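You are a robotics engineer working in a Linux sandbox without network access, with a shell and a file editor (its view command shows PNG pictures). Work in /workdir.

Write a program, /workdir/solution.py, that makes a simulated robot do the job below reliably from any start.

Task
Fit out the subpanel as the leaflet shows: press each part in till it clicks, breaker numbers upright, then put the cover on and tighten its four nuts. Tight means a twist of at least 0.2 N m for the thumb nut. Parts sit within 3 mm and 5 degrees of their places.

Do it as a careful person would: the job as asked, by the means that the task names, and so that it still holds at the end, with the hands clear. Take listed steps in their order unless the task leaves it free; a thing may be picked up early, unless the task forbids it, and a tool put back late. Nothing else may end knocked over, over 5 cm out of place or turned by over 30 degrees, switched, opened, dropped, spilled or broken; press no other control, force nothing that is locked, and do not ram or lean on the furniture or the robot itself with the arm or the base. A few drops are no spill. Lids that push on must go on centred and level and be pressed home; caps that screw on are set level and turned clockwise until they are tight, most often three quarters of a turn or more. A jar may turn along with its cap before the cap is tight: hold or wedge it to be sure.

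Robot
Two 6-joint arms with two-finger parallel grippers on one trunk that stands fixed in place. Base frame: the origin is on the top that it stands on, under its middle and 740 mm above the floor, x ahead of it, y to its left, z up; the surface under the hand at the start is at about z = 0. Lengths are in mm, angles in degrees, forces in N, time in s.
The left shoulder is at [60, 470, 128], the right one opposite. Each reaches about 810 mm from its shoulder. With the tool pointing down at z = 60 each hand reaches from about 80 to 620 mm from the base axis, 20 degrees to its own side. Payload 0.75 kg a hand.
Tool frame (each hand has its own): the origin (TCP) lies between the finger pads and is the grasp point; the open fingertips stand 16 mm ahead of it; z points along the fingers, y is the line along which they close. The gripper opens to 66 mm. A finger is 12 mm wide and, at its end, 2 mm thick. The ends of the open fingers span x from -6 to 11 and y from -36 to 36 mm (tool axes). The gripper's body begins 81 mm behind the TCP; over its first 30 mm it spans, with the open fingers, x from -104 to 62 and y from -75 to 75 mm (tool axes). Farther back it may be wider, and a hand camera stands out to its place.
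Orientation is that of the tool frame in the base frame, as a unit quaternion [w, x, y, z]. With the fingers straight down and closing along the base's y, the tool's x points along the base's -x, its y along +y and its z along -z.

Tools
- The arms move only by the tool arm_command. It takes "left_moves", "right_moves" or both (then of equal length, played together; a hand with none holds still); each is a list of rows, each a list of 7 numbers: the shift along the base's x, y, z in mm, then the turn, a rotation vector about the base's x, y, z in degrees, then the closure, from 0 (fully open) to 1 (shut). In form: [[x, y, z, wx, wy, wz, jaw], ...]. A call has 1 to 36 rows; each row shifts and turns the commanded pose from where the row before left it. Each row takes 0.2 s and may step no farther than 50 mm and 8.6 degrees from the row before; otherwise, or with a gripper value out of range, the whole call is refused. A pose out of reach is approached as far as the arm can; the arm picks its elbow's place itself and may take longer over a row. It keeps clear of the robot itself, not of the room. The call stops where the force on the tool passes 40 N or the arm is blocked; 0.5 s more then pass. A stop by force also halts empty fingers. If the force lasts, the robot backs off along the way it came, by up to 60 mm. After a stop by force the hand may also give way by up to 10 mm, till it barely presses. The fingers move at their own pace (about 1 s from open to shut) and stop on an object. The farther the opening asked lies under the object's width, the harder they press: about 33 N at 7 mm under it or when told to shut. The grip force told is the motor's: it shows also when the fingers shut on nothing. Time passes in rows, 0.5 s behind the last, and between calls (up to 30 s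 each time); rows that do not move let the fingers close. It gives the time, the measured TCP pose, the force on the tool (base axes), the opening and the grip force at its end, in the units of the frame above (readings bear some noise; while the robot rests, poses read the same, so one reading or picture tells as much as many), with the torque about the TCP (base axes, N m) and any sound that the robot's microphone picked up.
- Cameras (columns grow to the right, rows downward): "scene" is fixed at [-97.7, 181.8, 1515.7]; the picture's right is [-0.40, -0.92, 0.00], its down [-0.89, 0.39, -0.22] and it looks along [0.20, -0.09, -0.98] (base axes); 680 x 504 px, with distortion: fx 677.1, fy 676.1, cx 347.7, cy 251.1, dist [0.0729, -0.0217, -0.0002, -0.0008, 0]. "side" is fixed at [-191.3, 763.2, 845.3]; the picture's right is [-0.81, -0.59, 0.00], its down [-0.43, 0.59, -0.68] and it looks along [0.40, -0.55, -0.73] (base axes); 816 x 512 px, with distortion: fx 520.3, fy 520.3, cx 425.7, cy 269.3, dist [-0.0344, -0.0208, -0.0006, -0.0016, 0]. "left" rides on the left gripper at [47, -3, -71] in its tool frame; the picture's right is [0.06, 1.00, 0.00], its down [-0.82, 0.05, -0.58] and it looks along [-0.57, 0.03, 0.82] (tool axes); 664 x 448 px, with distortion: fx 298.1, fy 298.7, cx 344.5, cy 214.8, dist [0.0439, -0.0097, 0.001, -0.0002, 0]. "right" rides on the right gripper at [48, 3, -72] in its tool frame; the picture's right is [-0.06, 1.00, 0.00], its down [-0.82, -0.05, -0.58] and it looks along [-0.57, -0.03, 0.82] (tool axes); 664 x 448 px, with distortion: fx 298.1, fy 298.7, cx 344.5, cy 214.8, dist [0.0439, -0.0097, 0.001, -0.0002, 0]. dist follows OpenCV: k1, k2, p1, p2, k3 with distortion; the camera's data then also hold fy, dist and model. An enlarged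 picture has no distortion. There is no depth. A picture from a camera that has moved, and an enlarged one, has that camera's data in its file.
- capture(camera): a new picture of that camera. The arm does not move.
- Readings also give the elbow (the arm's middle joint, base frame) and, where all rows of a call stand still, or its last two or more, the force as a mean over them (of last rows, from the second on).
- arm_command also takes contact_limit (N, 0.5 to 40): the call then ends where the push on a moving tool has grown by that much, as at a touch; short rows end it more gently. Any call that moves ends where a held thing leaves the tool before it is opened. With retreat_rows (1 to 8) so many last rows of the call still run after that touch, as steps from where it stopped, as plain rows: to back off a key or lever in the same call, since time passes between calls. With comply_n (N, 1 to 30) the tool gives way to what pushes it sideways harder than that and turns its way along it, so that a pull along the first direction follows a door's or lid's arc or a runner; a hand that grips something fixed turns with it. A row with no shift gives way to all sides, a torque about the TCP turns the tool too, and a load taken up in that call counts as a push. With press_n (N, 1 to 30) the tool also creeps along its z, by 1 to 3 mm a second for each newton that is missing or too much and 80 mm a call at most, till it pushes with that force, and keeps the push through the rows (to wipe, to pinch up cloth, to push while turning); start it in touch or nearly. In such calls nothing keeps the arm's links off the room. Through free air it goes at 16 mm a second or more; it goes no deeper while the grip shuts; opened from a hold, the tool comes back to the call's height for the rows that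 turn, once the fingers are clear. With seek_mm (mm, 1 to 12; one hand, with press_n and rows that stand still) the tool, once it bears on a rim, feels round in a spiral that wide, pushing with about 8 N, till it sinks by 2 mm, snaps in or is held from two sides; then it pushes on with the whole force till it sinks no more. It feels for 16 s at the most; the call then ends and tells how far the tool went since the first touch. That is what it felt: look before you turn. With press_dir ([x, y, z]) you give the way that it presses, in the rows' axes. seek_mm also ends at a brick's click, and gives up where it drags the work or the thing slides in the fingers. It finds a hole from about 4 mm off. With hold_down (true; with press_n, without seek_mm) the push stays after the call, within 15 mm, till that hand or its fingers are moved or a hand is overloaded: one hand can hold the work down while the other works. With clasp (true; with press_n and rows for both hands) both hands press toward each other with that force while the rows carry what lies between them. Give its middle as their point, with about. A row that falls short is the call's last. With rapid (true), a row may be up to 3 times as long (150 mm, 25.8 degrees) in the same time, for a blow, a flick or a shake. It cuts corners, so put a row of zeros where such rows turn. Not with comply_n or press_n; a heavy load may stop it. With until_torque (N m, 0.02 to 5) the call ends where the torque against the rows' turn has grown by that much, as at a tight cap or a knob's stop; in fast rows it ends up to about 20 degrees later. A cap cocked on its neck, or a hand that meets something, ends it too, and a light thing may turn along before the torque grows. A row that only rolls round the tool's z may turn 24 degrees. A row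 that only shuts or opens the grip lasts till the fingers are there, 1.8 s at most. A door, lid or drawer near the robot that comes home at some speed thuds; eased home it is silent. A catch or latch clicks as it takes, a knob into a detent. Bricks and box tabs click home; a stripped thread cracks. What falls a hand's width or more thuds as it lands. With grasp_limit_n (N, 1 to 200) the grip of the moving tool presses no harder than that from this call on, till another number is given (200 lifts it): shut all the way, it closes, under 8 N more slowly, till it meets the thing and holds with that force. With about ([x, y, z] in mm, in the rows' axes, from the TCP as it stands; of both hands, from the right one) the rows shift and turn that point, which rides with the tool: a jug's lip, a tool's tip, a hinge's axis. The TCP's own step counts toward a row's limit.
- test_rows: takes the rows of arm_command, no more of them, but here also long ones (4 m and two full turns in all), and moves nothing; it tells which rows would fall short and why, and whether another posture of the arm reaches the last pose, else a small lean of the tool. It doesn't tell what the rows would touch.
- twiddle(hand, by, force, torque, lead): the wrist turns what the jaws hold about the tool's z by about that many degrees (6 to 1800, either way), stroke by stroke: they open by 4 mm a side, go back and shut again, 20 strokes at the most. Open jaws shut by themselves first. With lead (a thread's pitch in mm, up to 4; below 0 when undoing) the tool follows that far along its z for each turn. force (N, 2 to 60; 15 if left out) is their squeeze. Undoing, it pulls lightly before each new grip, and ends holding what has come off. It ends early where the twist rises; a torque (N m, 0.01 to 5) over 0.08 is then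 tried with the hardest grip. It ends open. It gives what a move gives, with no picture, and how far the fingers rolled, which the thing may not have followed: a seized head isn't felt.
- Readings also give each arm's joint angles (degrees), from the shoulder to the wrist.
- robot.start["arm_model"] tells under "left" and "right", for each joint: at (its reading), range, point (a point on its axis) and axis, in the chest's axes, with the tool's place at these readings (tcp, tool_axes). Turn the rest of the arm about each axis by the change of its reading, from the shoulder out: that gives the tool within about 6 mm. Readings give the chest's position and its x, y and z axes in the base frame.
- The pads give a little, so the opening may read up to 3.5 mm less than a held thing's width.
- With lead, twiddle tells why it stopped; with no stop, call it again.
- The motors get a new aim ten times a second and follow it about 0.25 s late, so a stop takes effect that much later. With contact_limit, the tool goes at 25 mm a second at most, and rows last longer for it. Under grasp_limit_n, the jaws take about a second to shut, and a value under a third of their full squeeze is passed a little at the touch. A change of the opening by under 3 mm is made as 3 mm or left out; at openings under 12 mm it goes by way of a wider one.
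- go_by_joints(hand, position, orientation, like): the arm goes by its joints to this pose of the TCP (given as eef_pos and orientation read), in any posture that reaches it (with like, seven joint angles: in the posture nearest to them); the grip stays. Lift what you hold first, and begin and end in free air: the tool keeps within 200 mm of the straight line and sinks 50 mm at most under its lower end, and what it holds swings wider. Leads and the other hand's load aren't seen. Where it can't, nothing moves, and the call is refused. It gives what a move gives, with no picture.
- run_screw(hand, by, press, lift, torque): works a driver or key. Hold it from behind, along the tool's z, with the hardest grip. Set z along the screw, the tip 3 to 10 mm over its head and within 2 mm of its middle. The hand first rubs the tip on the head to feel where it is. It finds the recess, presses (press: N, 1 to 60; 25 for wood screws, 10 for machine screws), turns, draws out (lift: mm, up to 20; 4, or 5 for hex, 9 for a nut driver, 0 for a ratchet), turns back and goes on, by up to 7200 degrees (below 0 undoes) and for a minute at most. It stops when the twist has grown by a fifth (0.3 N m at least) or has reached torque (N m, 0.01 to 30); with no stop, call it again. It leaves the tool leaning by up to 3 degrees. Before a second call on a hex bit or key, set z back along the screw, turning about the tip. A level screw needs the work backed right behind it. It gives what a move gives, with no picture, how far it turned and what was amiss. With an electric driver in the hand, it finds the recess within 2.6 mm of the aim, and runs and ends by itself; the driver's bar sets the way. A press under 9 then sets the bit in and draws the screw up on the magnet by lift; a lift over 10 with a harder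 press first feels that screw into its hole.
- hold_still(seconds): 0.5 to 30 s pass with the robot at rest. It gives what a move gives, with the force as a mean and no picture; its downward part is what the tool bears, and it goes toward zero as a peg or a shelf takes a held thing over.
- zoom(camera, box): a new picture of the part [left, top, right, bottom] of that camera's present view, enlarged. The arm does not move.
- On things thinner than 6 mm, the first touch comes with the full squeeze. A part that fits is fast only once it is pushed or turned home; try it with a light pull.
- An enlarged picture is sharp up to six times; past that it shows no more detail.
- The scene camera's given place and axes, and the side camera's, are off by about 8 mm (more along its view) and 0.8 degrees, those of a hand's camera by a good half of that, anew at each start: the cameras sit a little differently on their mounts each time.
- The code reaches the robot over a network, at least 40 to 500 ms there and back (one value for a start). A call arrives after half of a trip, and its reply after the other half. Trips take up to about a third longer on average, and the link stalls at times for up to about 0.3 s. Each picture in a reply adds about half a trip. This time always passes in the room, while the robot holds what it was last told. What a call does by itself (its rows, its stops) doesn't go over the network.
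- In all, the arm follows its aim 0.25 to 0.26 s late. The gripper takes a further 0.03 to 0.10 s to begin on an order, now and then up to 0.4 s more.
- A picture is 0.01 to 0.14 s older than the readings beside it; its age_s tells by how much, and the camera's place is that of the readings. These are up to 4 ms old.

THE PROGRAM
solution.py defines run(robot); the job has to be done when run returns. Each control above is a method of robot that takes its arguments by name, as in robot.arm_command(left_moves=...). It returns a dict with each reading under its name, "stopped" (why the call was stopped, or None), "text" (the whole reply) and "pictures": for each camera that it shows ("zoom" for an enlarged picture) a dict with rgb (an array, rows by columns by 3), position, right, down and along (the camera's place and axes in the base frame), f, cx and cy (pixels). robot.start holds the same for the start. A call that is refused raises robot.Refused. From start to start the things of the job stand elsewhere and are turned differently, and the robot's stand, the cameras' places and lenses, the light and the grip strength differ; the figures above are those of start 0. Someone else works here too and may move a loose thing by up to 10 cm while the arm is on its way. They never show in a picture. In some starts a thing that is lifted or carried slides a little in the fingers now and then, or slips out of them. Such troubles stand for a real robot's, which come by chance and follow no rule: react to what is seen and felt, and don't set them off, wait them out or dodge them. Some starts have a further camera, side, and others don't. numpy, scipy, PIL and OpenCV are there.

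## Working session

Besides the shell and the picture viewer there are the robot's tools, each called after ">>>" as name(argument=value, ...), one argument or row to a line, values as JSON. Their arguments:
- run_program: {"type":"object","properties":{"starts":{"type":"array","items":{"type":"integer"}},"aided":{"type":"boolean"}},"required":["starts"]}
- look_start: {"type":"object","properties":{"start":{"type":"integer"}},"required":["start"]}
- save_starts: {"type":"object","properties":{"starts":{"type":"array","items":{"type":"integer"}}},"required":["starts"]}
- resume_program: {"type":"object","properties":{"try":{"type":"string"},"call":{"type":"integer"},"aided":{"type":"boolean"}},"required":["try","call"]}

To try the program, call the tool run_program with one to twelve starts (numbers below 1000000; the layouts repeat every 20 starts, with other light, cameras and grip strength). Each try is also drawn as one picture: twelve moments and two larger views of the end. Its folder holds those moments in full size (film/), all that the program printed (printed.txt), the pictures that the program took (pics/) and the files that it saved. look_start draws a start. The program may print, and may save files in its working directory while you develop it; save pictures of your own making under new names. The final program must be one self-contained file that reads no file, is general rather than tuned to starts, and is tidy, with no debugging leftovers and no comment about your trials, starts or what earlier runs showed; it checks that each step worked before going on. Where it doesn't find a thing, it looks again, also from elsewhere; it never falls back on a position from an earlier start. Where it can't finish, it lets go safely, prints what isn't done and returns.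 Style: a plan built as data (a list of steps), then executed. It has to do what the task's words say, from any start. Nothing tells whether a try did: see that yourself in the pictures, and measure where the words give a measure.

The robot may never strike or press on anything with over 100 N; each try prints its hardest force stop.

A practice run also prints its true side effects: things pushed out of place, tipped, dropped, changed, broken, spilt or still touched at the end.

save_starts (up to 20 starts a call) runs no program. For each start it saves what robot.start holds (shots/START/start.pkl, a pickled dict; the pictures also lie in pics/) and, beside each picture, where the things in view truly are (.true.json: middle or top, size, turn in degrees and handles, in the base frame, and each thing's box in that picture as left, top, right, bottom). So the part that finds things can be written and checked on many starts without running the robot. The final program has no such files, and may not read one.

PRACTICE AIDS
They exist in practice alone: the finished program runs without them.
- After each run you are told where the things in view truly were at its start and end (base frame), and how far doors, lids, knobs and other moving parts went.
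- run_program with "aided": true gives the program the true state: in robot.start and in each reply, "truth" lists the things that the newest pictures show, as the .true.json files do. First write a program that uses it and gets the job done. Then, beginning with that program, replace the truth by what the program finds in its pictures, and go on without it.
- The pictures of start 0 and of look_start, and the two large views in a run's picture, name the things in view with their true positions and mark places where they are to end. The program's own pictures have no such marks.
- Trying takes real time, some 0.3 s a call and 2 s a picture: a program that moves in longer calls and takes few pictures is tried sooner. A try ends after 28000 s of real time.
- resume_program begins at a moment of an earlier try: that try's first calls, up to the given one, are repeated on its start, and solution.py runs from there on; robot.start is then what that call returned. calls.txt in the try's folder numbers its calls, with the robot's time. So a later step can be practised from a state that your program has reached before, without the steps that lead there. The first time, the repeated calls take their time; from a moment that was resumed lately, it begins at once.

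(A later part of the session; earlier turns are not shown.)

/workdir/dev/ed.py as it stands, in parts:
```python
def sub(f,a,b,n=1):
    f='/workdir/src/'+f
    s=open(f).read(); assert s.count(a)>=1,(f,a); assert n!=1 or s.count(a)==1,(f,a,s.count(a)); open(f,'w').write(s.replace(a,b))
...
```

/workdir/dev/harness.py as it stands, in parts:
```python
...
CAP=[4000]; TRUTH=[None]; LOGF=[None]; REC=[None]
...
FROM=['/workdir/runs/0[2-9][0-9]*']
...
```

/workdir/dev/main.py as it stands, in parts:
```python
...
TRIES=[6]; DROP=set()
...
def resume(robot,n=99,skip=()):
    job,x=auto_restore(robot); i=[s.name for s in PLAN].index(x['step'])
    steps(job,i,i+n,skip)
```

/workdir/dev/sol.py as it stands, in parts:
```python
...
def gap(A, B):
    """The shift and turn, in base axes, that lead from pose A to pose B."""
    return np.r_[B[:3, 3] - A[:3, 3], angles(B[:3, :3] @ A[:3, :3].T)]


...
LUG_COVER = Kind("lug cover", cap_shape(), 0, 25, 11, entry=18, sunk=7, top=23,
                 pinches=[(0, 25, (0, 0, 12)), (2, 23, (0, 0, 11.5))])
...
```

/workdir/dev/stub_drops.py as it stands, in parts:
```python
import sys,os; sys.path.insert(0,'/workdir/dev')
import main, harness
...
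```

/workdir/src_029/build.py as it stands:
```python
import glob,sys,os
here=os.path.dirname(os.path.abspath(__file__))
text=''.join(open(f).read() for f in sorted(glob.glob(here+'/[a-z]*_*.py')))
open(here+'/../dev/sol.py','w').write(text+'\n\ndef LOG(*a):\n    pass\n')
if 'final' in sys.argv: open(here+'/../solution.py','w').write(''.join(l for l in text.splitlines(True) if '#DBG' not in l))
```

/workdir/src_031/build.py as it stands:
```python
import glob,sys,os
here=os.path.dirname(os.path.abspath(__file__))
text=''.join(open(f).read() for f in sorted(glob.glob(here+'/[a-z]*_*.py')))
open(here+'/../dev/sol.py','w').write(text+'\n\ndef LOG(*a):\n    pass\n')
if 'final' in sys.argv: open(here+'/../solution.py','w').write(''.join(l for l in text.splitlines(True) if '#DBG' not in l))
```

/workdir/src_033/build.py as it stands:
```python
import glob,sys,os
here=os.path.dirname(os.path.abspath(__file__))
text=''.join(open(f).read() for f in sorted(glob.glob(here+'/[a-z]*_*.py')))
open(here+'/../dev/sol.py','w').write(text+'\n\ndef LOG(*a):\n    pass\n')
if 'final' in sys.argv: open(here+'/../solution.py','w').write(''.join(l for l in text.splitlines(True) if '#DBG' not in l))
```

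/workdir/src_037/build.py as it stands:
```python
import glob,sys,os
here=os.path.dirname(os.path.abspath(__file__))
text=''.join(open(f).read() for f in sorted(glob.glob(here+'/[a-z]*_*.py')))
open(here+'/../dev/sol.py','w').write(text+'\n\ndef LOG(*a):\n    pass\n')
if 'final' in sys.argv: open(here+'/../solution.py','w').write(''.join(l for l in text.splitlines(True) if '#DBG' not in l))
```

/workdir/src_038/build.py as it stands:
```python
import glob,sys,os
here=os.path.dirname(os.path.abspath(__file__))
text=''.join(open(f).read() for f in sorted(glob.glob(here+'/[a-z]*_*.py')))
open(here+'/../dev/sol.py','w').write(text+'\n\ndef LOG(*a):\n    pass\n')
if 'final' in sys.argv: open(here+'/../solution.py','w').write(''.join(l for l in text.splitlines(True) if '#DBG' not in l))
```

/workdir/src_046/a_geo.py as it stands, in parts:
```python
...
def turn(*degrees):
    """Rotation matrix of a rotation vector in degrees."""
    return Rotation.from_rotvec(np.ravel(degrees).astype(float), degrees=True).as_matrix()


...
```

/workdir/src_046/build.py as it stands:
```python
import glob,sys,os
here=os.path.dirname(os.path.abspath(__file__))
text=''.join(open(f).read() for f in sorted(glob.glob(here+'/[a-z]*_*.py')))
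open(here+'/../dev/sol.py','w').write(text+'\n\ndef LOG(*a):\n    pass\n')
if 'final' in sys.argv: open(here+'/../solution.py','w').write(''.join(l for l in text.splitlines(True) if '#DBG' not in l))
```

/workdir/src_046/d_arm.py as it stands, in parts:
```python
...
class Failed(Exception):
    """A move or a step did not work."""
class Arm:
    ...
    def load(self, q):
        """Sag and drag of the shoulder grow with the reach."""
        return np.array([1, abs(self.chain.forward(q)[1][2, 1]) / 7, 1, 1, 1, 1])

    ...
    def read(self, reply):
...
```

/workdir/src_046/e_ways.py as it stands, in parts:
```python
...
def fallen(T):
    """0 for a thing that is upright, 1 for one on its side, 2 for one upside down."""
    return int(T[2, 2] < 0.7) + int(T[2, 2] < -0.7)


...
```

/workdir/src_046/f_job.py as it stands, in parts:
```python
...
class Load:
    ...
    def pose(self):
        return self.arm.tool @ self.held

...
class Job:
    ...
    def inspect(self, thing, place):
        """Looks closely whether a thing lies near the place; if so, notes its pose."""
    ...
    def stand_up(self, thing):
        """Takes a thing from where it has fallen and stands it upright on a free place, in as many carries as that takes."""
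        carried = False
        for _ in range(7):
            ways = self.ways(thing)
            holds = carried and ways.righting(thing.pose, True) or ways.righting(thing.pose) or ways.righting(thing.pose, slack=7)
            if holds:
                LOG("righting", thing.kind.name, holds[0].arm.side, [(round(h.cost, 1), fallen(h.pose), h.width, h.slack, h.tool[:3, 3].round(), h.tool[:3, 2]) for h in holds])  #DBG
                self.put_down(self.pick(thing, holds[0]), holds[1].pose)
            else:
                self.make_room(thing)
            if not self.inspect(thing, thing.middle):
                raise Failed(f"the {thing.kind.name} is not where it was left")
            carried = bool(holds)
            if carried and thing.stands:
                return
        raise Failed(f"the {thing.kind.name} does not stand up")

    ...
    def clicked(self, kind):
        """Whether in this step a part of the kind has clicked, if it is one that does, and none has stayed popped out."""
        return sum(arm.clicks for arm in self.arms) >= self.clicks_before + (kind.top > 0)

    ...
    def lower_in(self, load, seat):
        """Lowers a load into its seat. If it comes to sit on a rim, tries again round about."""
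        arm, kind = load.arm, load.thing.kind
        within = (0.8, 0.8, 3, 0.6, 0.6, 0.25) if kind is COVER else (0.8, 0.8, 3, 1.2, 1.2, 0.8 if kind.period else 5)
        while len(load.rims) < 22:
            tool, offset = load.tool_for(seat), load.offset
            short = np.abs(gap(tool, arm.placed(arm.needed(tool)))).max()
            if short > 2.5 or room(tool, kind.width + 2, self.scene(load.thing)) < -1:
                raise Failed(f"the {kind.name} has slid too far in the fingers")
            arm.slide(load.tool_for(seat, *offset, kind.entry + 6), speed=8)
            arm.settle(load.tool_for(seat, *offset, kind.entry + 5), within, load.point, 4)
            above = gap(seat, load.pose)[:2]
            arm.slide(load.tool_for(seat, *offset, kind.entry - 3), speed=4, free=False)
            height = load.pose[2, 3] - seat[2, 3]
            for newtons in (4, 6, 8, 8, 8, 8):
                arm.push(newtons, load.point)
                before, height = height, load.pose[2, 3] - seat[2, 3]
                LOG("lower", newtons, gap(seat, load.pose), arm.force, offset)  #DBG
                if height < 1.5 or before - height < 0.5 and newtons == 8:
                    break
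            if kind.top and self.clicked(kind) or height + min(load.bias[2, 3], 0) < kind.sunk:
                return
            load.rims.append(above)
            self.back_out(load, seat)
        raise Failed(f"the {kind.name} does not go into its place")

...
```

```bash
cd /workdir; cat > /tmp/e5.py <<'EOF'
import sys; sys.path.insert(0,'/workdir/dev')
from ed import *
sub('f_job.py','''        """Lowers a load into its seat. If it comes to sit on a rim, tries again round about."""''','''        """Lowers a load into its seat. If it comes to sit on a rim or skids off it, tries again round about."""''')
sub('f_job.py','''                before, height = height, load.pose[2, 3] - seat[2, 3]
''','''                x, y, z = gap(seat, load.pose)[:3]
                before, height, skidded = height, z, np.hypot(x, y) > 6.5
''')
sub('f_job.py','''                if height < 1.5 or before - height < 0.5 and newtons == 8:''','''                if skidded or height < 1.5 or before - height < 0.5 and newtons == 8:''')
sub('f_job.py','''self.clicked(kind) or height + min(load.bias[2, 3], 0) < kind.sunk:''','''self.clicked(kind) or not skidded and height + min(load.bias[2, 3], 0) < kind.sunk:''')
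sub('f_job.py','''            if not self.inspect(thing, thing.middle):
                raise Failed(f"the {thing.kind.name} is not where it was left")
''','''            left = thing.pose
            if not self.inspect(thing, thing.middle):
                raise Failed(f"the {thing.kind.name} is not where it was left")
            if thing.kind is LUG_COVER and fallen(left) == 1 and left[:3, 2] @ thing.pose[:3, 2] < -0.7:
                thing.pose = thing.pose @ pose((0, 0, LUG_COVER.top), turn(180, 0, 0))  # from above its ends look alike
''')
EOF
python /tmp/e5.py; python src/build.py
cat > solution.py <<'EOF'
import sys; sys.path.insert(0,'/workdir/dev')
import main, drops, harness
def run(robot):
    harness.FROM[0]='/workdir/runs/046_start2013'; harness.CAP[0]=9000
    main.TRIES[0]=7; main.resume(robot)
EOF
```

```text
(no output)
```

>>> resume_program(
  try="046_start2013",
  call=488,
)

```text
start 2013: the program ran to its end; ended at 2595 s after 683 calls; force stops 2, the hardest at 43 N; side effects: none; picture: runs/047_start2013/film.png
truly, at the start (base frame, mm): panel cover middle [306.0, 506.0, 13.0], turned -85.0 degrees; cable bushing middle [499.0, -16.0, 11.0], turned -84.0 degrees; cable bushing middle [476.0, -78.0, 11.0], turned -57.0 degrees; cable bushing middle [554.0, -136.0, 11.0], turned -112.0 degrees; neutral bar middle [136.0, -267.0, 13.0], turned -1.0 degrees; ground bar middle [241.0, -266.0, 13.0], turned -37.0 degrees; lug cover middle [525.0, -190.0, 12.0], turned -60.0 degrees; lug cover middle [385.0, -323.0, 12.0], turned -90.0 degrees; double breaker middle [368.0, -214.0, 35.0], turned -98.0 degrees; red breaker middle [133.0, -117.0, 35.0], turned -73.0 degrees; blue breaker middle [349.0, -121.0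, 35.0], turned -119.0 degrees; yellow breaker middle [226.0, -45.0, 35.0], turned -117.0 degrees; red breaker middle [263.0, -193.0, 35.0], turned -88.0 degrees; red breaker middle [232.0, -124.0, 35.0], turned -102.0 degrees; blue breaker middle [353.0, -51.0, 35.0], turned -86.0 degrees; thumb nut middle [502.0, 368.0, 8.0], turned -95.0 degrees
truly, at the end (base frame, mm): panel cover middle [340.0, 151.0, 81.0], turned -90.0 degrees; cable bushing middle [258.0, 75.0, 16.0], turned 10.0 degrees; cable bushing middle [258.0, 225.0, 16.0], turned 48.0 degrees; cable bushing middle [258.0, 150.0, 16.0], turned 16.0 degrees; neutral bar middle [416.0, 236.0, 27.0], turned -90.0 degrees; ground bar middle [416.0, 64.0, 27.0], turned -90.0 degrees; lug cover middle [416.0, 171.0, 26.0], turned 51.0 degrees; lug cover middle [416.0, 129.0, 26.0], turned -87.0 degrees; double breaker middle [335.0, 229.0, 55.0], turned -90.0 degrees; red breaker middle [335.0, 190.0, 55.0], turned -90.0 degrees; blue breaker middle [335.0, 58.0, 55.0], turned -90.0 degrees; yellow breaker middle [335.0, 137.0, 55.0], turned -90.0 degrees; red breaker middle [335.0, 84.0, 55.0], turned -90.0 degrees; red breaker middle [335.0, 110.0, 55.0], turned -89.0 degrees; blue breaker middle [335.0, 163.0, 55.0], turned -90.0 degrees; thumb nut middle [444.0, 16.0, 78.0], turned -137.0 degrees
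blue breaker in slot 8: the right hand lost what it held
DONE
```

```bash
cd /workdir; awk '/checkpoint main breaker/{exit} {print}' runs/047_start2013/log.txt | grep "found\|righting\|put \|FAILED\|lower 8\|press" | cut -c1-150 | head -40; awk '/checkpoint main breaker/{f=1} f' runs/047_start2013/log.txt | grep -c "lower 4"; grep "stroke.*torque" runs/047_start2013/log.txt | cut -c1-60
```

```text
#510 found [141.15 124.76  12.  ] [-0.04  1.    0.04] [-0.86 -0.05  0.51] False
#510 righting lug cover left [(np.float64(0.1), 1, 25, 12, array([141., 121.,  23.]), array([-0.02,  0.04, -1.  ])), (np.float64(0.4), 1, 25, 12, arra
#521 put [150.83 105.65  12.19  25.08 -94.86 -69.1 ] -0.37 [0.5 1.9 4.7]
#530 found [142.9  111.24  10.32] [ 0.87 -0.5  -0.  ] [0.19 0.32 0.93] False
#530 righting lug cover left [(np.float64(2.9), 1, 25, 12, array([134., 117.,  16.]), array([ 0.51, -0.4 , -0.76])), (np.float64(2.6), 0, 25, 12, arra
#546 put [ 139.96  169.32    0.18    0.55   -0.43 -165.11] 0.08 [-3.2  2.7 12.9]
#555 found [136.05 168.88  11.49] [0. 0. 1.] [-0.83 -0.56  0.  ] True
#571 lower 8 [-0.91  0.09  3.12  0.04  0.24  0.18] [ 3.51 -3.89  2.24] [0. 0.]
#572 lower 8 [-0.92 -0.02  0.42  0.05  0.22  0.17] [ 2.62 -2.58  7.46] [0. 0.]
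#573 press 19 1.0 -1.28 [ 0.69 -0.63 19.21] True
13
#898 stroke 7 0.34 109.97 stopped in row 17 (left hand): the
#906 stroke 8 0.27 22.62 stopped in row 5 (left hand): the t
#1003 stroke 15 -0.46 84.51 stopped in row 13 (left hand): t
#1011 stroke 16 -0.85 2.41 stopped in row 3 (left hand): the
#1076 stroke 7 -0.69 142.56 stopped in row 21 (left hand): t
#1084 stroke 8 0.08 12.07 stopped in row 4 (left hand): the 
#1156 stroke 7 0.66 112.68 stopped in row 17 (left hand): th
#1164 stroke 8 0.94 18.33 stopped in row 5 (left hand): the 
```

```bash
cd /workdir; python src/build.py final; python -m pyflakes solution.py 2>/dev/null | head; python - <<'EOF'
import re
s=open('/workdir/solution.py').read(); compile(s,'solution.py','exec')
print(len(s.splitlines()),'lines; longest',max(map(len,s.splitlines())))
print([w for w in ('LOG','DBG','CHECKPOINT','FEATURES','open(','pickle','truth') if w in s])
print('\n'.join(l.strip() for l in s.splitlines() if '  # ' in l))
EOF
sed -n 1,22p solution.py
```

```text
2120 lines; longest 130
[]
self.tops = self.colours  # their colours where they face up
TABLE = np.array([[-40, -700], [680, 700]])  # the corners of the area where things may be
WORKTOP = np.array([[50, -510], [560, 600]])  # and of that where they may be put
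period: float = 360  # the turn after which it looks the same; 0 if it is round
width: float = 0  # to fit it, the fingers close on this width, along its x,
grip: float = 0  # with their tips at this height,
handle: float = 0  # this far along its x
entry: float = 0  # how far over its seat it first meets the panel
sunk: float = 3.5  # and under which height it is in
top: float = 0  # the height at which fingertips press it home,
straddle: float = 0  # with this opening
pinches: tuple = ()  # where it can be held if it has fallen: the axis to close along, the width, the middle
layer[~pictures[0].inside(pictures[0].pixels(points))] = 0.6 * (kind is LEAFLET)  # its top may be out of view
PADS = np.array([2.0, 0, TIP - 4])  # where the fingers hold a thing, in the tool frame
GRAIN = np.repeat([0.1, 0.01], 3)  # of a row's numbers; what rounding drops is carried over to the next row
STIFFNESS = np.array([1.4, 4.7, 4.4, 0.9, 1.3, 0.42])  # N m for a degree by which a joint trails its command
if self.chain.span(T) > 565:  # nearly stretched, the elbow may lag with hardly any effect on the tool
(False, 34), (True, 34), (False, 45), (True, 45)]  # by way of the table or not, and the last tilt; best first
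searches: int = 0  # that were in vain
slack: float  # how much wider than that the fingers open
depth = 5 if kind.period or axis < 2 else kind.shape.size[0] / 2 - 3.5  # the tips reach past a bore
if on_stud and abs(q[5]) > 120:  # the wrist has to roll either way
TIGHT = 0.27  # N m
(-10, 30, 140, 30, (0, -10))]  # over the panel, for the left hand: x, y, z, turn, lean
held: np.ndarray  # its pose in the tool's frame
bias: np.ndarray = field(default_factory=lambda: np.eye(4))  # how far off the camera's fit of that pose lies
score: float = 0.0  # of that fit
aside: tuple = (0, 0)  # the offset from its seat that it is aimed at
rims: list = field(default_factory=list)  # and those at which it did not go in
# -------- getting ready
# -------- finding things again
arm.travel(views[i], 260 if point[0] < 170 else 0 if pictures else CRUISE)  # higher up, the mast leans away
thing.pose = thing.pose @ pose((0, 0, LUG_COVER.top), turn(180, 0, 0))  # from above its ends look alike
# -------- picking and putting down
if kind is not COVER:  # the table tells how far off a small thing is; the cover's far edges do that better
# -------- fitting
# -------- nuts
seat: np.ndarray  # in the panel's frame
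beside: tuple = (0, 0)  # it comes down at this offset, clear of its neighbour
"""Fits out the subpanel: bushings, bars, lug covers, breakers, the cover and its four thumb nuts.

Every thing is a model of blocks and drums that is fitted to the edges in the cameras' pictures. The arms and their
cameras are first calibrated on the panel. Then PLAN, at the end of this file, is carried out step by step: a part
counts as in when it has clicked, a nut as tight when it is down and resists the twist. What slips or has been moved
is searched for, stood upright if need be, and taken again.

Lengths are in mm, angles in degrees, forces in N. Poses are 4 x 4 matrices in the base frame.
"""
from copy import copy
from dataclasses import dataclass, field
from functools import cached_property, lru_cache
from itertools import islice, product

import cv2
import numpy as np
from scipy.optimize import least_squares
from scipy.spatial.transform import Rotation


# ---------------------------------------------------------------- poses
```

```bash
cd /workdir; python src/build.py final; wc -l solution.py; md5sum solution.py; rm -rf src_048; cp -r src src_048; cp solution.py solution_048.py; ls runs | sed 's/.*_start//' | sort -nu | tr '\n' ' '
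```

```text
2120 solution.py
237b2ca0277cdd47d931b755d28dbb37  solution.py
0 1 2 3 4 5 6 7 8 9 10 11 12 13 14 15 16 17 18 19 21 30 31 32 33 34 35 36 37 38 39 40 41 42 43 44 45 46 47 50 51 52 53 54 55 56 57 58 59 60 61 62 63 80 81 82 83 84 85 86 87 88 89 90 91 92 93 94 95 96 97 98 99 100 101 102 103 104 105 106 107 108 109 121 2007 2013 2040 2081 2085 
```

>>> run_program(
  starts=[110,111,112,113,114,115,116,117,118,119],
)

```text
start 110: the program ran to its end; ended at 1869 s after 816 calls; force stops 0; side effects: none; picture: runs/048_start110/film.png
truly, at the start (base frame, mm): panel cover middle [316.0, 433.0, 13.0], turned -81.0 degrees; cable bushing middle [450.0, -141.0, 11.0], turned -88.0 degrees; cable bushing middle [508.0, -258.0, 11.0], turned -96.0 degrees; cable bushing middle [514.0, -320.0, 11.0], turned -77.0 degrees; neutral bar middle [264.0, -301.0, 13.0], turned -16.0 degrees; ground bar middle [372.0, -403.0, 13.0], turned -14.0 degrees; lug cover middle [460.0, -345.0, 12.0], turned -83.0 degrees; lug cover middle [585.0, -343.0, 12.0], turned -53.0 degrees; double breaker middle [380.0, -297.0, 35.0], turned -76.0 degrees; red breaker middle [140.0, -317.0, 35.0], turned -63.0 degrees; blue breaker middle [379.0, -214.0, 35.0], turned -94.0 degrees; yellow breaker middle [152.0, -83.0, 35.0], turned -88.0 degrees; red breaker middle [172.0, -146.0, 35.0], turned -106.0 degrees; red breaker middle [182.0, -220.0, 35.0], turned -77.0 degrees; blue breaker middle [373.0, -157.0, 35.0], turned -111.0 degrees; thumb nut middle [535.0, 292.0, 8.0], turned -93.0 degrees
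truly, at the end (base frame, mm): panel cover middle [340.0, 49.0, 81.0], turned -90.0 degrees; cable bushing middle [258.0, -25.0, 16.0], turned -159.0 degrees; cable bushing middle [258.0, 50.0, 16.0], turned -113.0 degrees; neutral bar middle [416.0, 136.0, 27.0], turned 90.0 degrees; ground bar middle [416.0, -36.0, 27.0], turned 90.0 degrees; lug cover middle [416.0, 71.0, 26.0], turned -1.0 degrees; double breaker middle [335.0, 129.0, 55.0], turned -90.0 degrees; red breaker middle [335.0, -16.0, 55.0], turned -90.0 degrees; blue breaker middle [335.0, -42.0, 55.0], turned -89.0 degrees; yellow breaker middle [335.0, 37.0, 55.0], turned -90.0 degrees; red breaker middle [335.0, 90.0, 55.0], turned -89.0 degrees; red breaker middle [335.0, 10.0, 55.0], turned -90.0 degrees; blue breaker middle [335.0, 63.0, 55.0], turned -89.0 degrees; thumb nut middle [236.0, -84.0, 78.0], turned 127.0 degrees; thumb nut middle [444.0, -84.0, 78.0], turned -167.0 degrees; thumb nut middle [236.0, 184.0, 78.0], turned -135.0 degrees
lug cover 1: the fingers missed the lug cover
The subpanel is fitted out and closed.

start 111: the program ran to its end; ended at 2260 s after 1274 calls; force stops 0; side effects: none; picture: runs/048_start111/film.png
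truly, at the start (base frame, mm): panel cover middle [291.0, 440.0, 13.0], turned -84.0 degrees; cable bushing middle [385.0, -114.0, 11.0], turned -81.0 degrees; cable bushing middle [455.0, -177.0, 11.0], turned -90.0 degrees; cable bushing middle [503.0, -237.0, 11.0], turned -71.0 degrees; neutral bar middle [216.0, -371.0, 13.0], turned -2.0 degrees; ground bar middle [329.0, -364.0, 13.0], turned -25.0 degrees; lug cover middle [466.0, -318.0, 12.0], turned -87.0 degrees; lug cover middle [424.0, -326.0, 12.0], turned -93.0 degrees; double breaker middle [327.0, -261.0, 35.0], turned -121.0 degrees; red breaker middle [108.0, -184.0, 35.0], turned -54.0 degrees; blue breaker middle [306.0, -157.0, 35.0], turned -91.0 degrees; yellow breaker middle [205.0, -112.0, 35.0], turned -109.0 degrees; red breaker middle [205.0, -252.0, 35.0], turned -80.0 degrees; red breaker middle [99.0, -49.0, 35.0], turned -121.0 degrees; blue breaker middle [304.0, -103.0, 35.0], turned -91.0 degrees; thumb nut middle [460.0, 342.0, 8.0], turned -102.0 degrees
truly, at the end (base frame, mm): panel cover middle [289.0, 101.0, 81.0], turned -90.0 degrees; cable bushing middle [208.0, 25.0, 16.0], turned -94.0 degrees; cable bushing middle [208.0, 100.0, 16.0], turned -131.0 degrees; cable bushing middle [208.0, 175.0, 16.0], turned -114.0 degrees; neutral bar middle [366.0, 186.0, 27.0], turned 90.0 degrees; ground bar middle [366.0, 14.0, 27.0], turned 90.0 degrees; lug cover middle [366.0, 79.0, 26.0], turned -43.0 degrees; lug cover middle [366.0, 121.0, 26.0], turned -123.0 degrees; double breaker middle [285.0, 179.0, 55.0], turned -90.0 degrees; red breaker middle [285.0, 60.0, 55.0], turned -90.0 degrees; blue breaker middle [285.0, 8.0, 55.0], turned -89.0 degrees; yellow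 breaker middle [285.0, 87.0, 55.0], turned -90.0 degrees; red breaker middle [285.0, 140.0, 55.0], turned -89.0 degrees; red breaker middle [285.0, 34.0, 55.0], turned -90.0 degrees; blue breaker middle [285.0, 113.0, 55.0], turned -90.0 degrees; thumb nut middle [394.0, 234.0, 78.0], turned -122.0 degrees
neutral bar: the neutral bar has slid too far in the fingers
while letting go: the left arm can't reach [103. 136.  49.]
while letting go: the left arm can't reach [103. 136.  49.]
while letting go: the left arm can't reach [103. 136.  49.]
neutral bar: the neutral bar is not where it was
while letting go: the left arm can't reach [103. 136.  49.]
while letting go: the left arm can't reach [103. 136.  49.]
while letting go: the left arm can't reach [103. 136.  49.]
neutral bar: the fingers missed the neutral bar
neutral bar: the fingers can't get at the neutral bar
neutral bar: the neutral bar is not where it was
thumb nut 1: the thumb nut does not get tight
thumb nut 1: the thumb nut does not get tight
thumb nut 1: the thumb nut does not get tight
The subpanel is fitted out and closed.

start 112: the program ran to its end; ended at 1563 s after 833 calls; force stops 0; side effects: none; picture: runs/048_start112/film.png
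truly, at the start (base frame, mm): panel cover middle [318.0, 413.0, 13.0], turned -77.0 degrees; cable bushing middle [541.0, -161.0, 11.0], turned -115.0 degrees; cable bushing middle [463.0, -161.0, 11.0], turned -81.0 degrees; cable bushing middle [557.0, -224.0, 11.0], turned -85.0 degrees; neutral bar middle [226.0, -303.0, 13.0], turned 7.0 degrees; ground bar middle [265.0, -389.0, 13.0], turned 18.0 degrees; lug cover middle [512.0, -290.0, 12.0], turned -75.0 degrees; lug cover middle [457.0, -286.0, 12.0], turned -67.0 degrees; double breaker middle [366.0, -281.0, 35.0], turned -92.0 degrees; red breaker middle [136.0, -309.0, 35.0], turned -55.0 degrees; blue breaker middle [377.0, -213.0, 35.0], turned -101.0 degrees; yellow breaker middle [227.0, -149.0, 35.0], turned -95.0 degrees; red breaker middle [123.0, -145.0, 35.0], turned -100.0 degrees; red breaker middle [269.0, -247.0, 35.0], turned -100.0 degrees; blue breaker middle [355.0, -151.0, 35.0], turned -83.0 degrees; thumb nut middle [502.0, 225.0, 8.0], turned -96.0 degrees
truly, at the end (base frame, mm): panel cover middle [339.0, 51.0, 81.0], turned -90.0 degrees; cable bushing middle [258.0, -25.0, 16.0], turned -114.0 degrees; cable bushing middle [258.0, 125.0, 16.0], turned 23.0 degrees; cable bushing middle [258.0, 50.0, 16.0], turned -115.0 degrees; neutral bar middle [416.0, 136.0, 27.0], turned 90.0 degrees; ground bar middle [416.0, -36.0, 27.0], turned 90.0 degrees; lug cover middle [416.0, 29.0, 26.0], turned -47.0 degrees; lug cover middle [416.0, 71.0, 26.0], turned 39.0 degrees; double breaker middle [335.0, 129.0, 55.0], turned -90.0 degrees; red breaker middle [335.0, -16.0, 55.0], turned -90.0 degrees; blue breaker middle [335.0, 63.0, 55.0], turned -89.0 degrees; yellow breaker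 middle [335.0, 37.0, 55.0], turned -89.0 degrees; red breaker middle [335.0, 90.0, 55.0], turned -90.0 degrees; red breaker middle [335.0, 11.0, 55.0], turned -90.0 degrees; blue breaker middle [335.0, -42.0, 55.0], turned -90.0 degrees; thumb nut middle [444.0, 184.0, 78.0], turned -143.0 degrees
cover: the fingers missed the cover
The subpanel is fitted out and closed.

start 113: the program ran to its end; ended at 1963 s after 916 calls; force stops 0; side effects: none; picture: runs/048_start113/film.png
truly, at the start (base frame, mm): panel cover middle [306.0, 506.0, 13.0], turned -85.0 degrees; cable bushing middle [499.0, -16.0, 11.0], turned -84.0 degrees; cable bushing middle [476.0, -78.0, 11.0], turned -57.0 degrees; cable bushing middle [554.0, -136.0, 11.0], turned -112.0 degrees; neutral bar middle [136.0, -267.0, 13.0], turned -1.0 degrees; ground bar middle [241.0, -266.0, 13.0], turned -37.0 degrees; lug cover middle [525.0, -190.0, 12.0], turned -60.0 degrees; lug cover middle [385.0, -323.0, 12.0], turned -90.0 degrees; double breaker middle [368.0, -214.0, 35.0], turned -98.0 degrees; red breaker middle [133.0, -117.0, 35.0], turned -73.0 degrees; blue breaker middle [349.0, -121.0, 35.0], turned -119.0 degrees; yellow breaker middle [226.0, -45.0, 35.0], turned -117.0 degrees; red breaker middle [263.0, -193.0, 35.0], turned -88.0 degrees; red breaker middle [232.0, -124.0, 35.0], turned -102.0 degrees; blue breaker middle [353.0, -51.0, 35.0], turned -86.0 degrees; thumb nut middle [502.0, 368.0, 8.0], turned -95.0 degrees
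truly, at the end (base frame, mm): panel cover middle [339.0, 151.0, 81.0], turned -90.0 degrees; cable bushing middle [258.0, 75.0, 16.0], turned 19.0 degrees; cable bushing middle [258.0, 225.0, 16.0], turned 49.0 degrees; cable bushing middle [258.0, 150.0, 16.0], turned 68.0 degrees; neutral bar middle [416.0, 236.0, 27.0], turned -90.0 degrees; ground bar middle [416.0, 64.0, 27.0], turned -90.0 degrees; lug cover middle [416.0, 171.0, 26.0], turned 51.0 degrees; lug cover middle [416.0, 129.0, 26.0], turned 29.0 degrees; double breaker middle [335.0, 229.0, 55.0], turned -91.0 degrees; red breaker middle [335.0, 190.0, 55.0], turned -90.0 degrees; blue breaker middle [335.0, 58.0, 55.0], turned -90.0 degrees; yellow breaker middle [335.0, 137.0, 55.0], turned -90.0 degrees; red breaker middle [335.0, 84.0, 55.0], turned -90.0 degrees; red breaker middle [335.0, 110.0, 55.0], turned -90.0 degrees; blue breaker middle [335.0, 163.0, 55.0], turned -90.0 degrees; thumb nut middle [444.0, 16.0, 78.0], turned -142.0 degrees
bushing 2: the fingers missed the bushing
thumb nut 4: the left hand lost what it held
The subpanel is fitted out and closed.

start 114: the program ran to its end; ended at 1509 s after 826 calls; force stops 0; side effects: none; picture: runs/048_start114/film.png
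truly, at the start (base frame, mm): panel cover middle [287.0, 436.0, 13.0], turned -96.0 degrees; cable bushing middle [436.0, -118.0, 11.0], turned -97.0 degrees; cable bushing middle [426.0, -189.0, 11.0], turned -72.0 degrees; cable bushing middle [421.0, -248.0, 11.0], turned -104.0 degrees; neutral bar middle [182.0, -364.0, 13.0], turned 32.0 degrees; ground bar middle [297.0, -333.0, 13.0], turned -21.0 degrees; lug cover middle [409.0, -298.0, 12.0], turned -101.0 degrees; lug cover middle [453.0, -351.0, 12.0], turned -57.0 degrees; double breaker middle [309.0, -238.0, 35.0], turned -96.0 degrees; red breaker middle [198.0, -283.0, 35.0], turned -92.0 degrees; blue breaker middle [297.0, -156.0, 35.0], turned -96.0 degrees; yellow breaker middle [203.0, -114.0, 35.0], turned -96.0 degrees; red breaker middle [89.0, -134.0, 35.0], turned -122.0 degrees; red breaker middle [203.0, -217.0, 35.0], turned -72.0 degrees; blue breaker middle [300.0, -99.0, 35.0], turned -84.0 degrees; thumb nut middle [540.0, 289.0, 8.0], turned -91.0 degrees
truly, at the end (base frame, mm): panel cover middle [289.0, 101.0, 81.0], turned -90.0 degrees; cable bushing middle [208.0, 175.0, 16.0], turned -99.0 degrees; cable bushing middle [208.0, 25.0, 16.0], turned -112.0 degrees; neutral bar middle [366.0, 186.0, 27.0], turned -90.0 degrees; lug cover middle [366.0, 121.0, 26.0], turned -129.0 degrees; lug cover middle [366.0, 79.0, 26.0], turned -16.0 degrees; double breaker middle [285.0, 179.0, 55.0], turned -91.0 degrees; red breaker middle [285.0, 34.0, 55.0], turned -90.0 degrees; blue breaker middle [285.0, 113.0, 55.0], turned -89.0 degrees; yellow breaker middle [285.0, 87.0, 55.0], turned -89.0 degrees; red breaker middle [285.0, 140.0, 55.0], turned -90.0 degrees; red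 breaker middle [285.0, 61.0, 55.0], turned -90.0 degrees; blue breaker middle [285.0, 8.0, 55.0], turned -90.0 degrees; thumb nut middle [394.0, -34.0, 78.0], turned -140.0 degrees; thumb nut middle [186.0, 234.0, 78.0], turned -161.0 degrees; thumb nut middle [186.0, -34.0, 78.0], turned -129.0 degrees
neutral bar: the fingers missed the neutral bar
The subpanel is fitted out and closed.

start 115: the program ran to its end; ended at 1816 s after 963 calls; force stops 0; side effects: none; picture: runs/048_start115/film.png
truly, at the start (base frame, mm): panel cover middle [280.0, 375.0, 13.0], turned -90.0 degrees; cable bushing middle [479.0, -164.0, 11.0], turned -69.0 degrees; cable bushing middle [540.0, -166.0, 11.0], turned -93.0 degrees; cable bushing middle [481.0, -294.0, 11.0], turned -56.0 degrees; neutral bar middle [246.0, -373.0, 13.0], turned -10.0 degrees; ground bar middle [329.0, -415.0, 13.0], turned 22.0 degrees; lug cover middle [556.0, -311.0, 12.0], turned -78.0 degrees; lug cover middle [539.0, -380.0, 12.0], turned -85.0 degrees; double breaker middle [361.0, -298.0, 35.0], turned -89.0 degrees; red breaker middle [153.0, -329.0, 35.0], turned -101.0 degrees; blue breaker middle [378.0, -229.0, 35.0], turned -81.0 degrees; yellow breaker middle [165.0, -132.0, 35.0], turned -84.0 degrees; red breaker middle [271.0, -166.0, 35.0], turned -87.0 degrees; red breaker middle [165.0, -215.0, 35.0], turned -59.0 degrees; blue breaker middle [379.0, -175.0, 35.0], turned -91.0 degrees; thumb nut middle [509.0, 162.0, 8.0], turned -67.0 degrees
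truly, at the end (base frame, mm): panel cover middle [339.0, 51.0, 81.0], turned -90.0 degrees; cable bushing middle [258.0, 125.0, 16.0], turned 51.0 degrees; cable bushing middle [258.0, -25.0, 16.0], turned -96.0 degrees; cable bushing middle [258.0, 50.0, 16.0], turned -87.0 degrees; neutral bar middle [416.0, 136.0, 27.0], turned 90.0 degrees; ground bar middle [416.0, -36.0, 27.0], turned 90.0 degrees; lug cover middle [416.0, 29.0, 26.0], turned -47.0 degrees; lug cover middle [416.0, 71.0, 26.0], turned 37.0 degrees; double breaker middle [335.0, 129.0, 55.0], turned -89.0 degrees; red breaker middle [335.0, 10.0, 55.0], turned -90.0 degrees; blue breaker middle [335.0, -42.0, 55.0], turned -90.0 degrees; yellow breaker middle [335.0, 37.0, 55.0], turned -90.0 degrees; red breaker middle [335.0, 90.0, 55.0], turned -90.0 degrees; red breaker middle [335.0, -16.0, 55.0], turned -90.0 degrees; blue breaker middle [335.0, 63.0, 55.0], turned -89.0 degrees; thumb nut middle [444.0, 184.0, 78.0], turned 39.0 degrees
main breaker in slots 1 and 2: the right hand lost what it held
thumb nut 2: the left hand lost what it held
thumb nut 2: the left hand lost what it held
The subpanel is fitted out and closed.

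start 116: the program ran to its end; ended at 1812 s after 865 calls; force stops 0; side effects: none; picture: runs/048_start116/film.png
truly, at the start (base frame, mm): panel cover middle [325.0, 408.0, 13.0], turned -103.0 degrees; cable bushing middle [499.0, -150.0, 11.0], turned -128.0 degrees; cable bushing middle [513.0, -236.0, 11.0], turned -106.0 degrees; cable bushing middle [491.0, -294.0, 11.0], turned -69.0 degrees; neutral bar middle [272.0, -395.0, 13.0], turned 23.0 degrees; ground bar middle [392.0, -407.0, 13.0], turned 9.0 degrees; lug cover middle [358.0, -355.0, 12.0], turned -60.0 degrees; lug cover middle [514.0, -387.0, 12.0], turned -96.0 degrees; double breaker middle [376.0, -288.0, 35.0], turned -85.0 degrees; red breaker middle [201.0, -328.0, 35.0], turned -71.0 degrees; blue breaker middle [377.0, -209.0, 35.0], turned -82.0 degrees; yellow breaker middle [149.0, -147.0, 35.0], turned -83.0 degrees; red breaker middle [130.0, -231.0, 35.0], turned -74.0 degrees; red breaker middle [241.0, -249.0, 35.0], turned -126.0 degrees; blue breaker middle [377.0, -157.0, 35.0], turned -86.0 degrees; thumb nut middle [529.0, 221.0, 8.0], turned -101.0 degrees
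truly, at the end (base frame, mm): panel cover middle [339.0, 51.0, 81.0], turned -90.0 degrees; cable bushing middle [258.0, 50.0, 16.0], turned -171.0 degrees; cable bushing middle [258.0, -25.0, 16.0], turned -158.0 degrees; cable bushing middle [258.0, 125.0, 16.0], turned -112.0 degrees; neutral bar middle [416.0, 136.0, 27.0], turned 90.0 degrees; ground bar middle [416.0, -36.0, 27.0], turned 90.0 degrees; lug cover middle [416.0, 29.0, 26.0], turned -74.0 degrees; double breaker middle [335.0, 129.0, 55.0], turned -90.0 degrees; red breaker middle [335.0, 90.0, 55.0], turned -90.0 degrees; blue breaker middle [335.0, -42.0, 55.0], turned -89.0 degrees; yellow breaker middle [335.0, 37.0, 55.0], turned -89.0 degrees; red breaker middle [335.0, -16.0, 55.0], turned -89.0 degrees; red breaker middle [335.0, 10.0, 55.0], turned -89.0 degrees; blue breaker middle [335.0, 63.0, 55.0], turned -90.0 degrees; thumb nut middle [236.0, 184.0, 78.0], turned -132.0 degrees; thumb nut middle [444.0, 184.0, 78.0], turned -110.0 degrees
bushing 1: the left hand lost what it held
The subpanel is fitted out and closed.

start 117: the program ran to its end; ended at 2144 s after 920 calls; force stops 0; side effects: none; picture: runs/048_start117/film.png
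truly, at the start (base frame, mm): panel cover middle [293.0, 484.0, 13.0], turned -84.0 degrees; cable bushing middle [404.0, -120.0, 11.0], turned -115.0 degrees; cable bushing middle [384.0, -175.0, 11.0], turned -104.0 degrees; cable bushing middle [504.0, -232.0, 11.0], turned -56.0 degrees; neutral bar middle [170.0, -316.0, 13.0], turned -3.0 degrees; ground bar middle [283.0, -325.0, 13.0], turned 15.0 degrees; lug cover middle [472.0, -312.0, 12.0], turned -98.0 degrees; lug cover middle [348.0, -317.0, 12.0], turned -125.0 degrees; double breaker middle [320.0, -250.0, 35.0], turned -92.0 degrees; red breaker middle [132.0, -272.0, 35.0], turned -98.0 degrees; blue breaker middle [309.0, -183.0, 35.0], turned -107.0 degrees; yellow breaker middle [142.0, -78.0, 35.0], turned -107.0 degrees; red breaker middle [76.0, -173.0, 35.0], turned -122.0 degrees; red breaker middle [207.0, -171.0, 35.0], turned -107.0 degrees; blue breaker middle [326.0, -106.0, 35.0], turned -88.0 degrees; thumb nut middle [456.0, 354.0, 8.0], turned -81.0 degrees
truly, at the end (base frame, mm): panel cover middle [289.0, 101.0, 81.0], turned -90.0 degrees; cable bushing middle [208.0, 25.0, 16.0], turned -127.0 degrees; cable bushing middle [208.0, 175.0, 16.0], turned -89.0 degrees; cable bushing middle [208.0, 100.0, 16.0], turned 109.0 degrees; neutral bar middle [366.0, 186.0, 27.0], turned -90.0 degrees; ground bar middle [366.0, 14.0, 27.0], turned 91.0 degrees; lug cover middle [366.0, 121.0, 26.0], turned -141.0 degrees; lug cover middle [366.0, 79.0, 26.0], turned -134.0 degrees; double breaker middle [285.0, 179.0, 55.0], turned -90.0 degrees; red breaker middle [285.0, 34.0, 55.0], turned -90.0 degrees; blue breaker middle [285.0, 113.0, 55.0], turned -90.0 degrees; yellow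 breaker middle [285.0, 87.0, 55.0], turned -91.0 degrees; red breaker middle [285.0, 61.0, 55.0], turned -89.0 degrees; red breaker middle [285.0, 140.0, 55.0], turned -89.0 degrees; blue breaker middle [285.0, 7.0, 55.0], turned -89.0 degrees; thumb nut middle [394.0, 234.0, 78.0], turned -111.0 degrees
red breaker in slot 6: the right hand lost what it held
red breaker in slot 7: the right hand lost what it held
The subpanel is fitted out and closed.

start 118: the program ran to its end; ended at 1774 s after 933 calls; force stops 0; side effects: none; picture: runs/048_start118/film.png
truly, at the start (base frame, mm): panel cover middle [306.0, 408.0, 13.0], turned -102.0 degrees; cable bushing middle [476.0, -152.0, 11.0], turned -79.0 degrees; cable bushing middle [531.0, -180.0, 11.0], turned -115.0 degrees; cable bushing middle [549.0, -274.0, 11.0], turned -76.0 degrees; neutral bar middle [208.0, -413.0, 13.0], turned -3.0 degrees; ground bar middle [339.0, -382.0, 13.0], turned 13.0 degrees; lug cover middle [503.0, -370.0, 12.0], turned -120.0 degrees; lug cover middle [341.0, -426.0, 12.0], turned -95.0 degrees; double breaker middle [383.0, -310.0, 35.0], turned -93.0 degrees; red breaker middle [158.0, -349.0, 35.0], turned -120.0 degrees; blue breaker middle [376.0, -235.0, 35.0], turned -74.0 degrees; yellow breaker middle [199.0, -158.0, 35.0], turned -82.0 degrees; red breaker middle [269.0, -283.0, 35.0], turned -61.0 degrees; red breaker middle [268.0, -218.0, 35.0], turned -95.0 degrees; blue breaker middle [374.0, -166.0, 35.0], turned -86.0 degrees; thumb nut middle [498.0, 261.0, 8.0], turned -64.0 degrees
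truly, at the end (base frame, mm): panel cover middle [339.0, 51.0, 81.0], turned -90.0 degrees; cable bushing middle [258.0, -25.0, 16.0], turned -155.0 degrees; cable bushing middle [258.0, 50.0, 16.0], turned -171.0 degrees; cable bushing middle [258.0, 125.0, 16.0], turned 69.0 degrees; neutral bar middle [416.0, 136.0, 27.0], turned 90.0 degrees; ground bar middle [416.0, -36.0, 27.0], turned 90.0 degrees; lug cover middle [416.0, 71.0, 26.0], turned 18.0 degrees; lug cover middle [416.0, 29.0, 26.0], turned 130.0 degrees; double breaker middle [335.0, 129.0, 55.0], turned -90.0 degrees; red breaker middle [335.0, 10.0, 55.0], turned -90.0 degrees; blue breaker middle [335.0, 63.0, 55.0], turned -90.0 degrees; yellow breaker middle [335.0, 37.0, 55.0], turned -90.0 degrees; red breaker middle [335.0, -16.0, 55.0], turned -90.0 degrees; red breaker middle [335.0, 90.0, 55.0], turned -90.0 degrees; blue breaker middle [335.0, -42.0, 55.0], turned -90.0 degrees; thumb nut middle [444.0, -84.0, 78.0], turned -159.0 degrees
blue breaker in slot 4: the right hand lost what it held
blue breaker in slot 4: the fingers missed the blue breaker
The subpanel is fitted out and closed.

start 119: the program ran to its end; ended at 2067 s after 1079 calls; force stops 0; side effects: none; picture: runs/048_start119/film.png
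truly, at the start (base frame, mm): panel cover middle [306.0, 526.0, 13.0], turned -101.0 degrees; cable bushing middle [509.0, 41.0, 11.0], turned -107.0 degrees; cable bushing middle [446.0, -68.0, 11.0], turned -108.0 degrees; cable bushing middle [513.0, -159.0, 11.0], turned -117.0 degrees; neutral bar middle [178.0, -289.0, 13.0], turned 20.0 degrees; ground bar middle [351.0, -264.0, 13.0], turned 1.0 degrees; lug cover middle [511.0, -251.0, 12.0], turned -76.0 degrees; lug cover middle [578.0, -247.0, 12.0], turned -97.0 degrees; double breaker middle [359.0, -184.0, 35.0], turned -106.0 degrees; red breaker middle [200.0, -225.0, 35.0], turned -104.0 degrees; blue breaker middle [349.0, -103.0, 35.0], turned -92.0 degrees; yellow breaker middle [132.0, -29.0, 35.0], turned -107.0 degrees; red breaker middle [253.0, -170.0, 35.0], turned -82.0 degrees; red breaker middle [239.0, -58.0, 35.0], turned -123.0 degrees; blue breaker middle [362.0, -45.0, 35.0], turned -98.0 degrees; thumb nut middle [533.0, 375.0, 8.0], turned -95.0 degrees
truly, at the end (base frame, mm): panel cover middle [339.0, 149.0, 81.0], turned -90.0 degrees; cable bushing middle [258.0, 75.0, 16.0], turned -6.0 degrees; cable bushing middle [258.0, 150.0, 16.0], turned 26.0 degrees; cable bushing middle [258.0, 225.0, 16.0], turned 2.0 degrees; neutral bar middle [416.0, 236.0, 27.0], turned -89.0 degrees; ground bar middle [416.0, 64.0, 27.0], turned 90.0 degrees; lug cover middle [416.0, 171.0, 26.0], turned 47.0 degrees; lug cover middle [416.0, 129.0, 26.0], turned 44.0 degrees; double breaker middle [335.0, 229.0, 55.0], turned -91.0 degrees; red breaker middle [335.0, 111.0, 55.0], turned -89.0 degrees; blue breaker middle [335.0, 58.0, 55.0], turned -90.0 degrees; yellow breaker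 middle [335.0, 137.0, 55.0], turned -90.0 degrees; red breaker middle [335.0, 84.0, 55.0], turned -90.0 degrees; red breaker middle [335.0, 190.0, 55.0], turned -90.0 degrees; blue breaker middle [335.0, 163.0, 55.0], turned -90.0 degrees; thumb nut middle [444.0, 284.0, 78.0], turned -111.0 degrees
bushing 1: the fingers missed the bushing
cover: the cover does not go into its place
cover: the left hand lost what it held
The subpanel is fitted out and closed.
```

```bash
cd /workdir && md5sum solution.py solution_048.py && wc -l solution.py && ls runs | tail -12 && ls runs/048_start111 && ls runs/048_start111/film | tail -20
```

```text
237b2ca0277cdd47d931b755d28dbb37  solution.py
237b2ca0277cdd47d931b755d28dbb37  solution_048.py
2120 solution.py
046_start2085
047_start2013
048_start110
048_start111
048_start112
048_start113
048_start114
048_start115
048_start116
048_start117
048_start118
048_start119
calls.txt
film
film.png
pics
printed.txt
solution.py
00_0s.png
01_49s.png
02_141s.png
03_222s.png
04_344s.png
05_531s.png
06_811s.png
07_1014s.png
08_1254s.png
09_1543s.png
10_1899s.png
11_2260s.png
```

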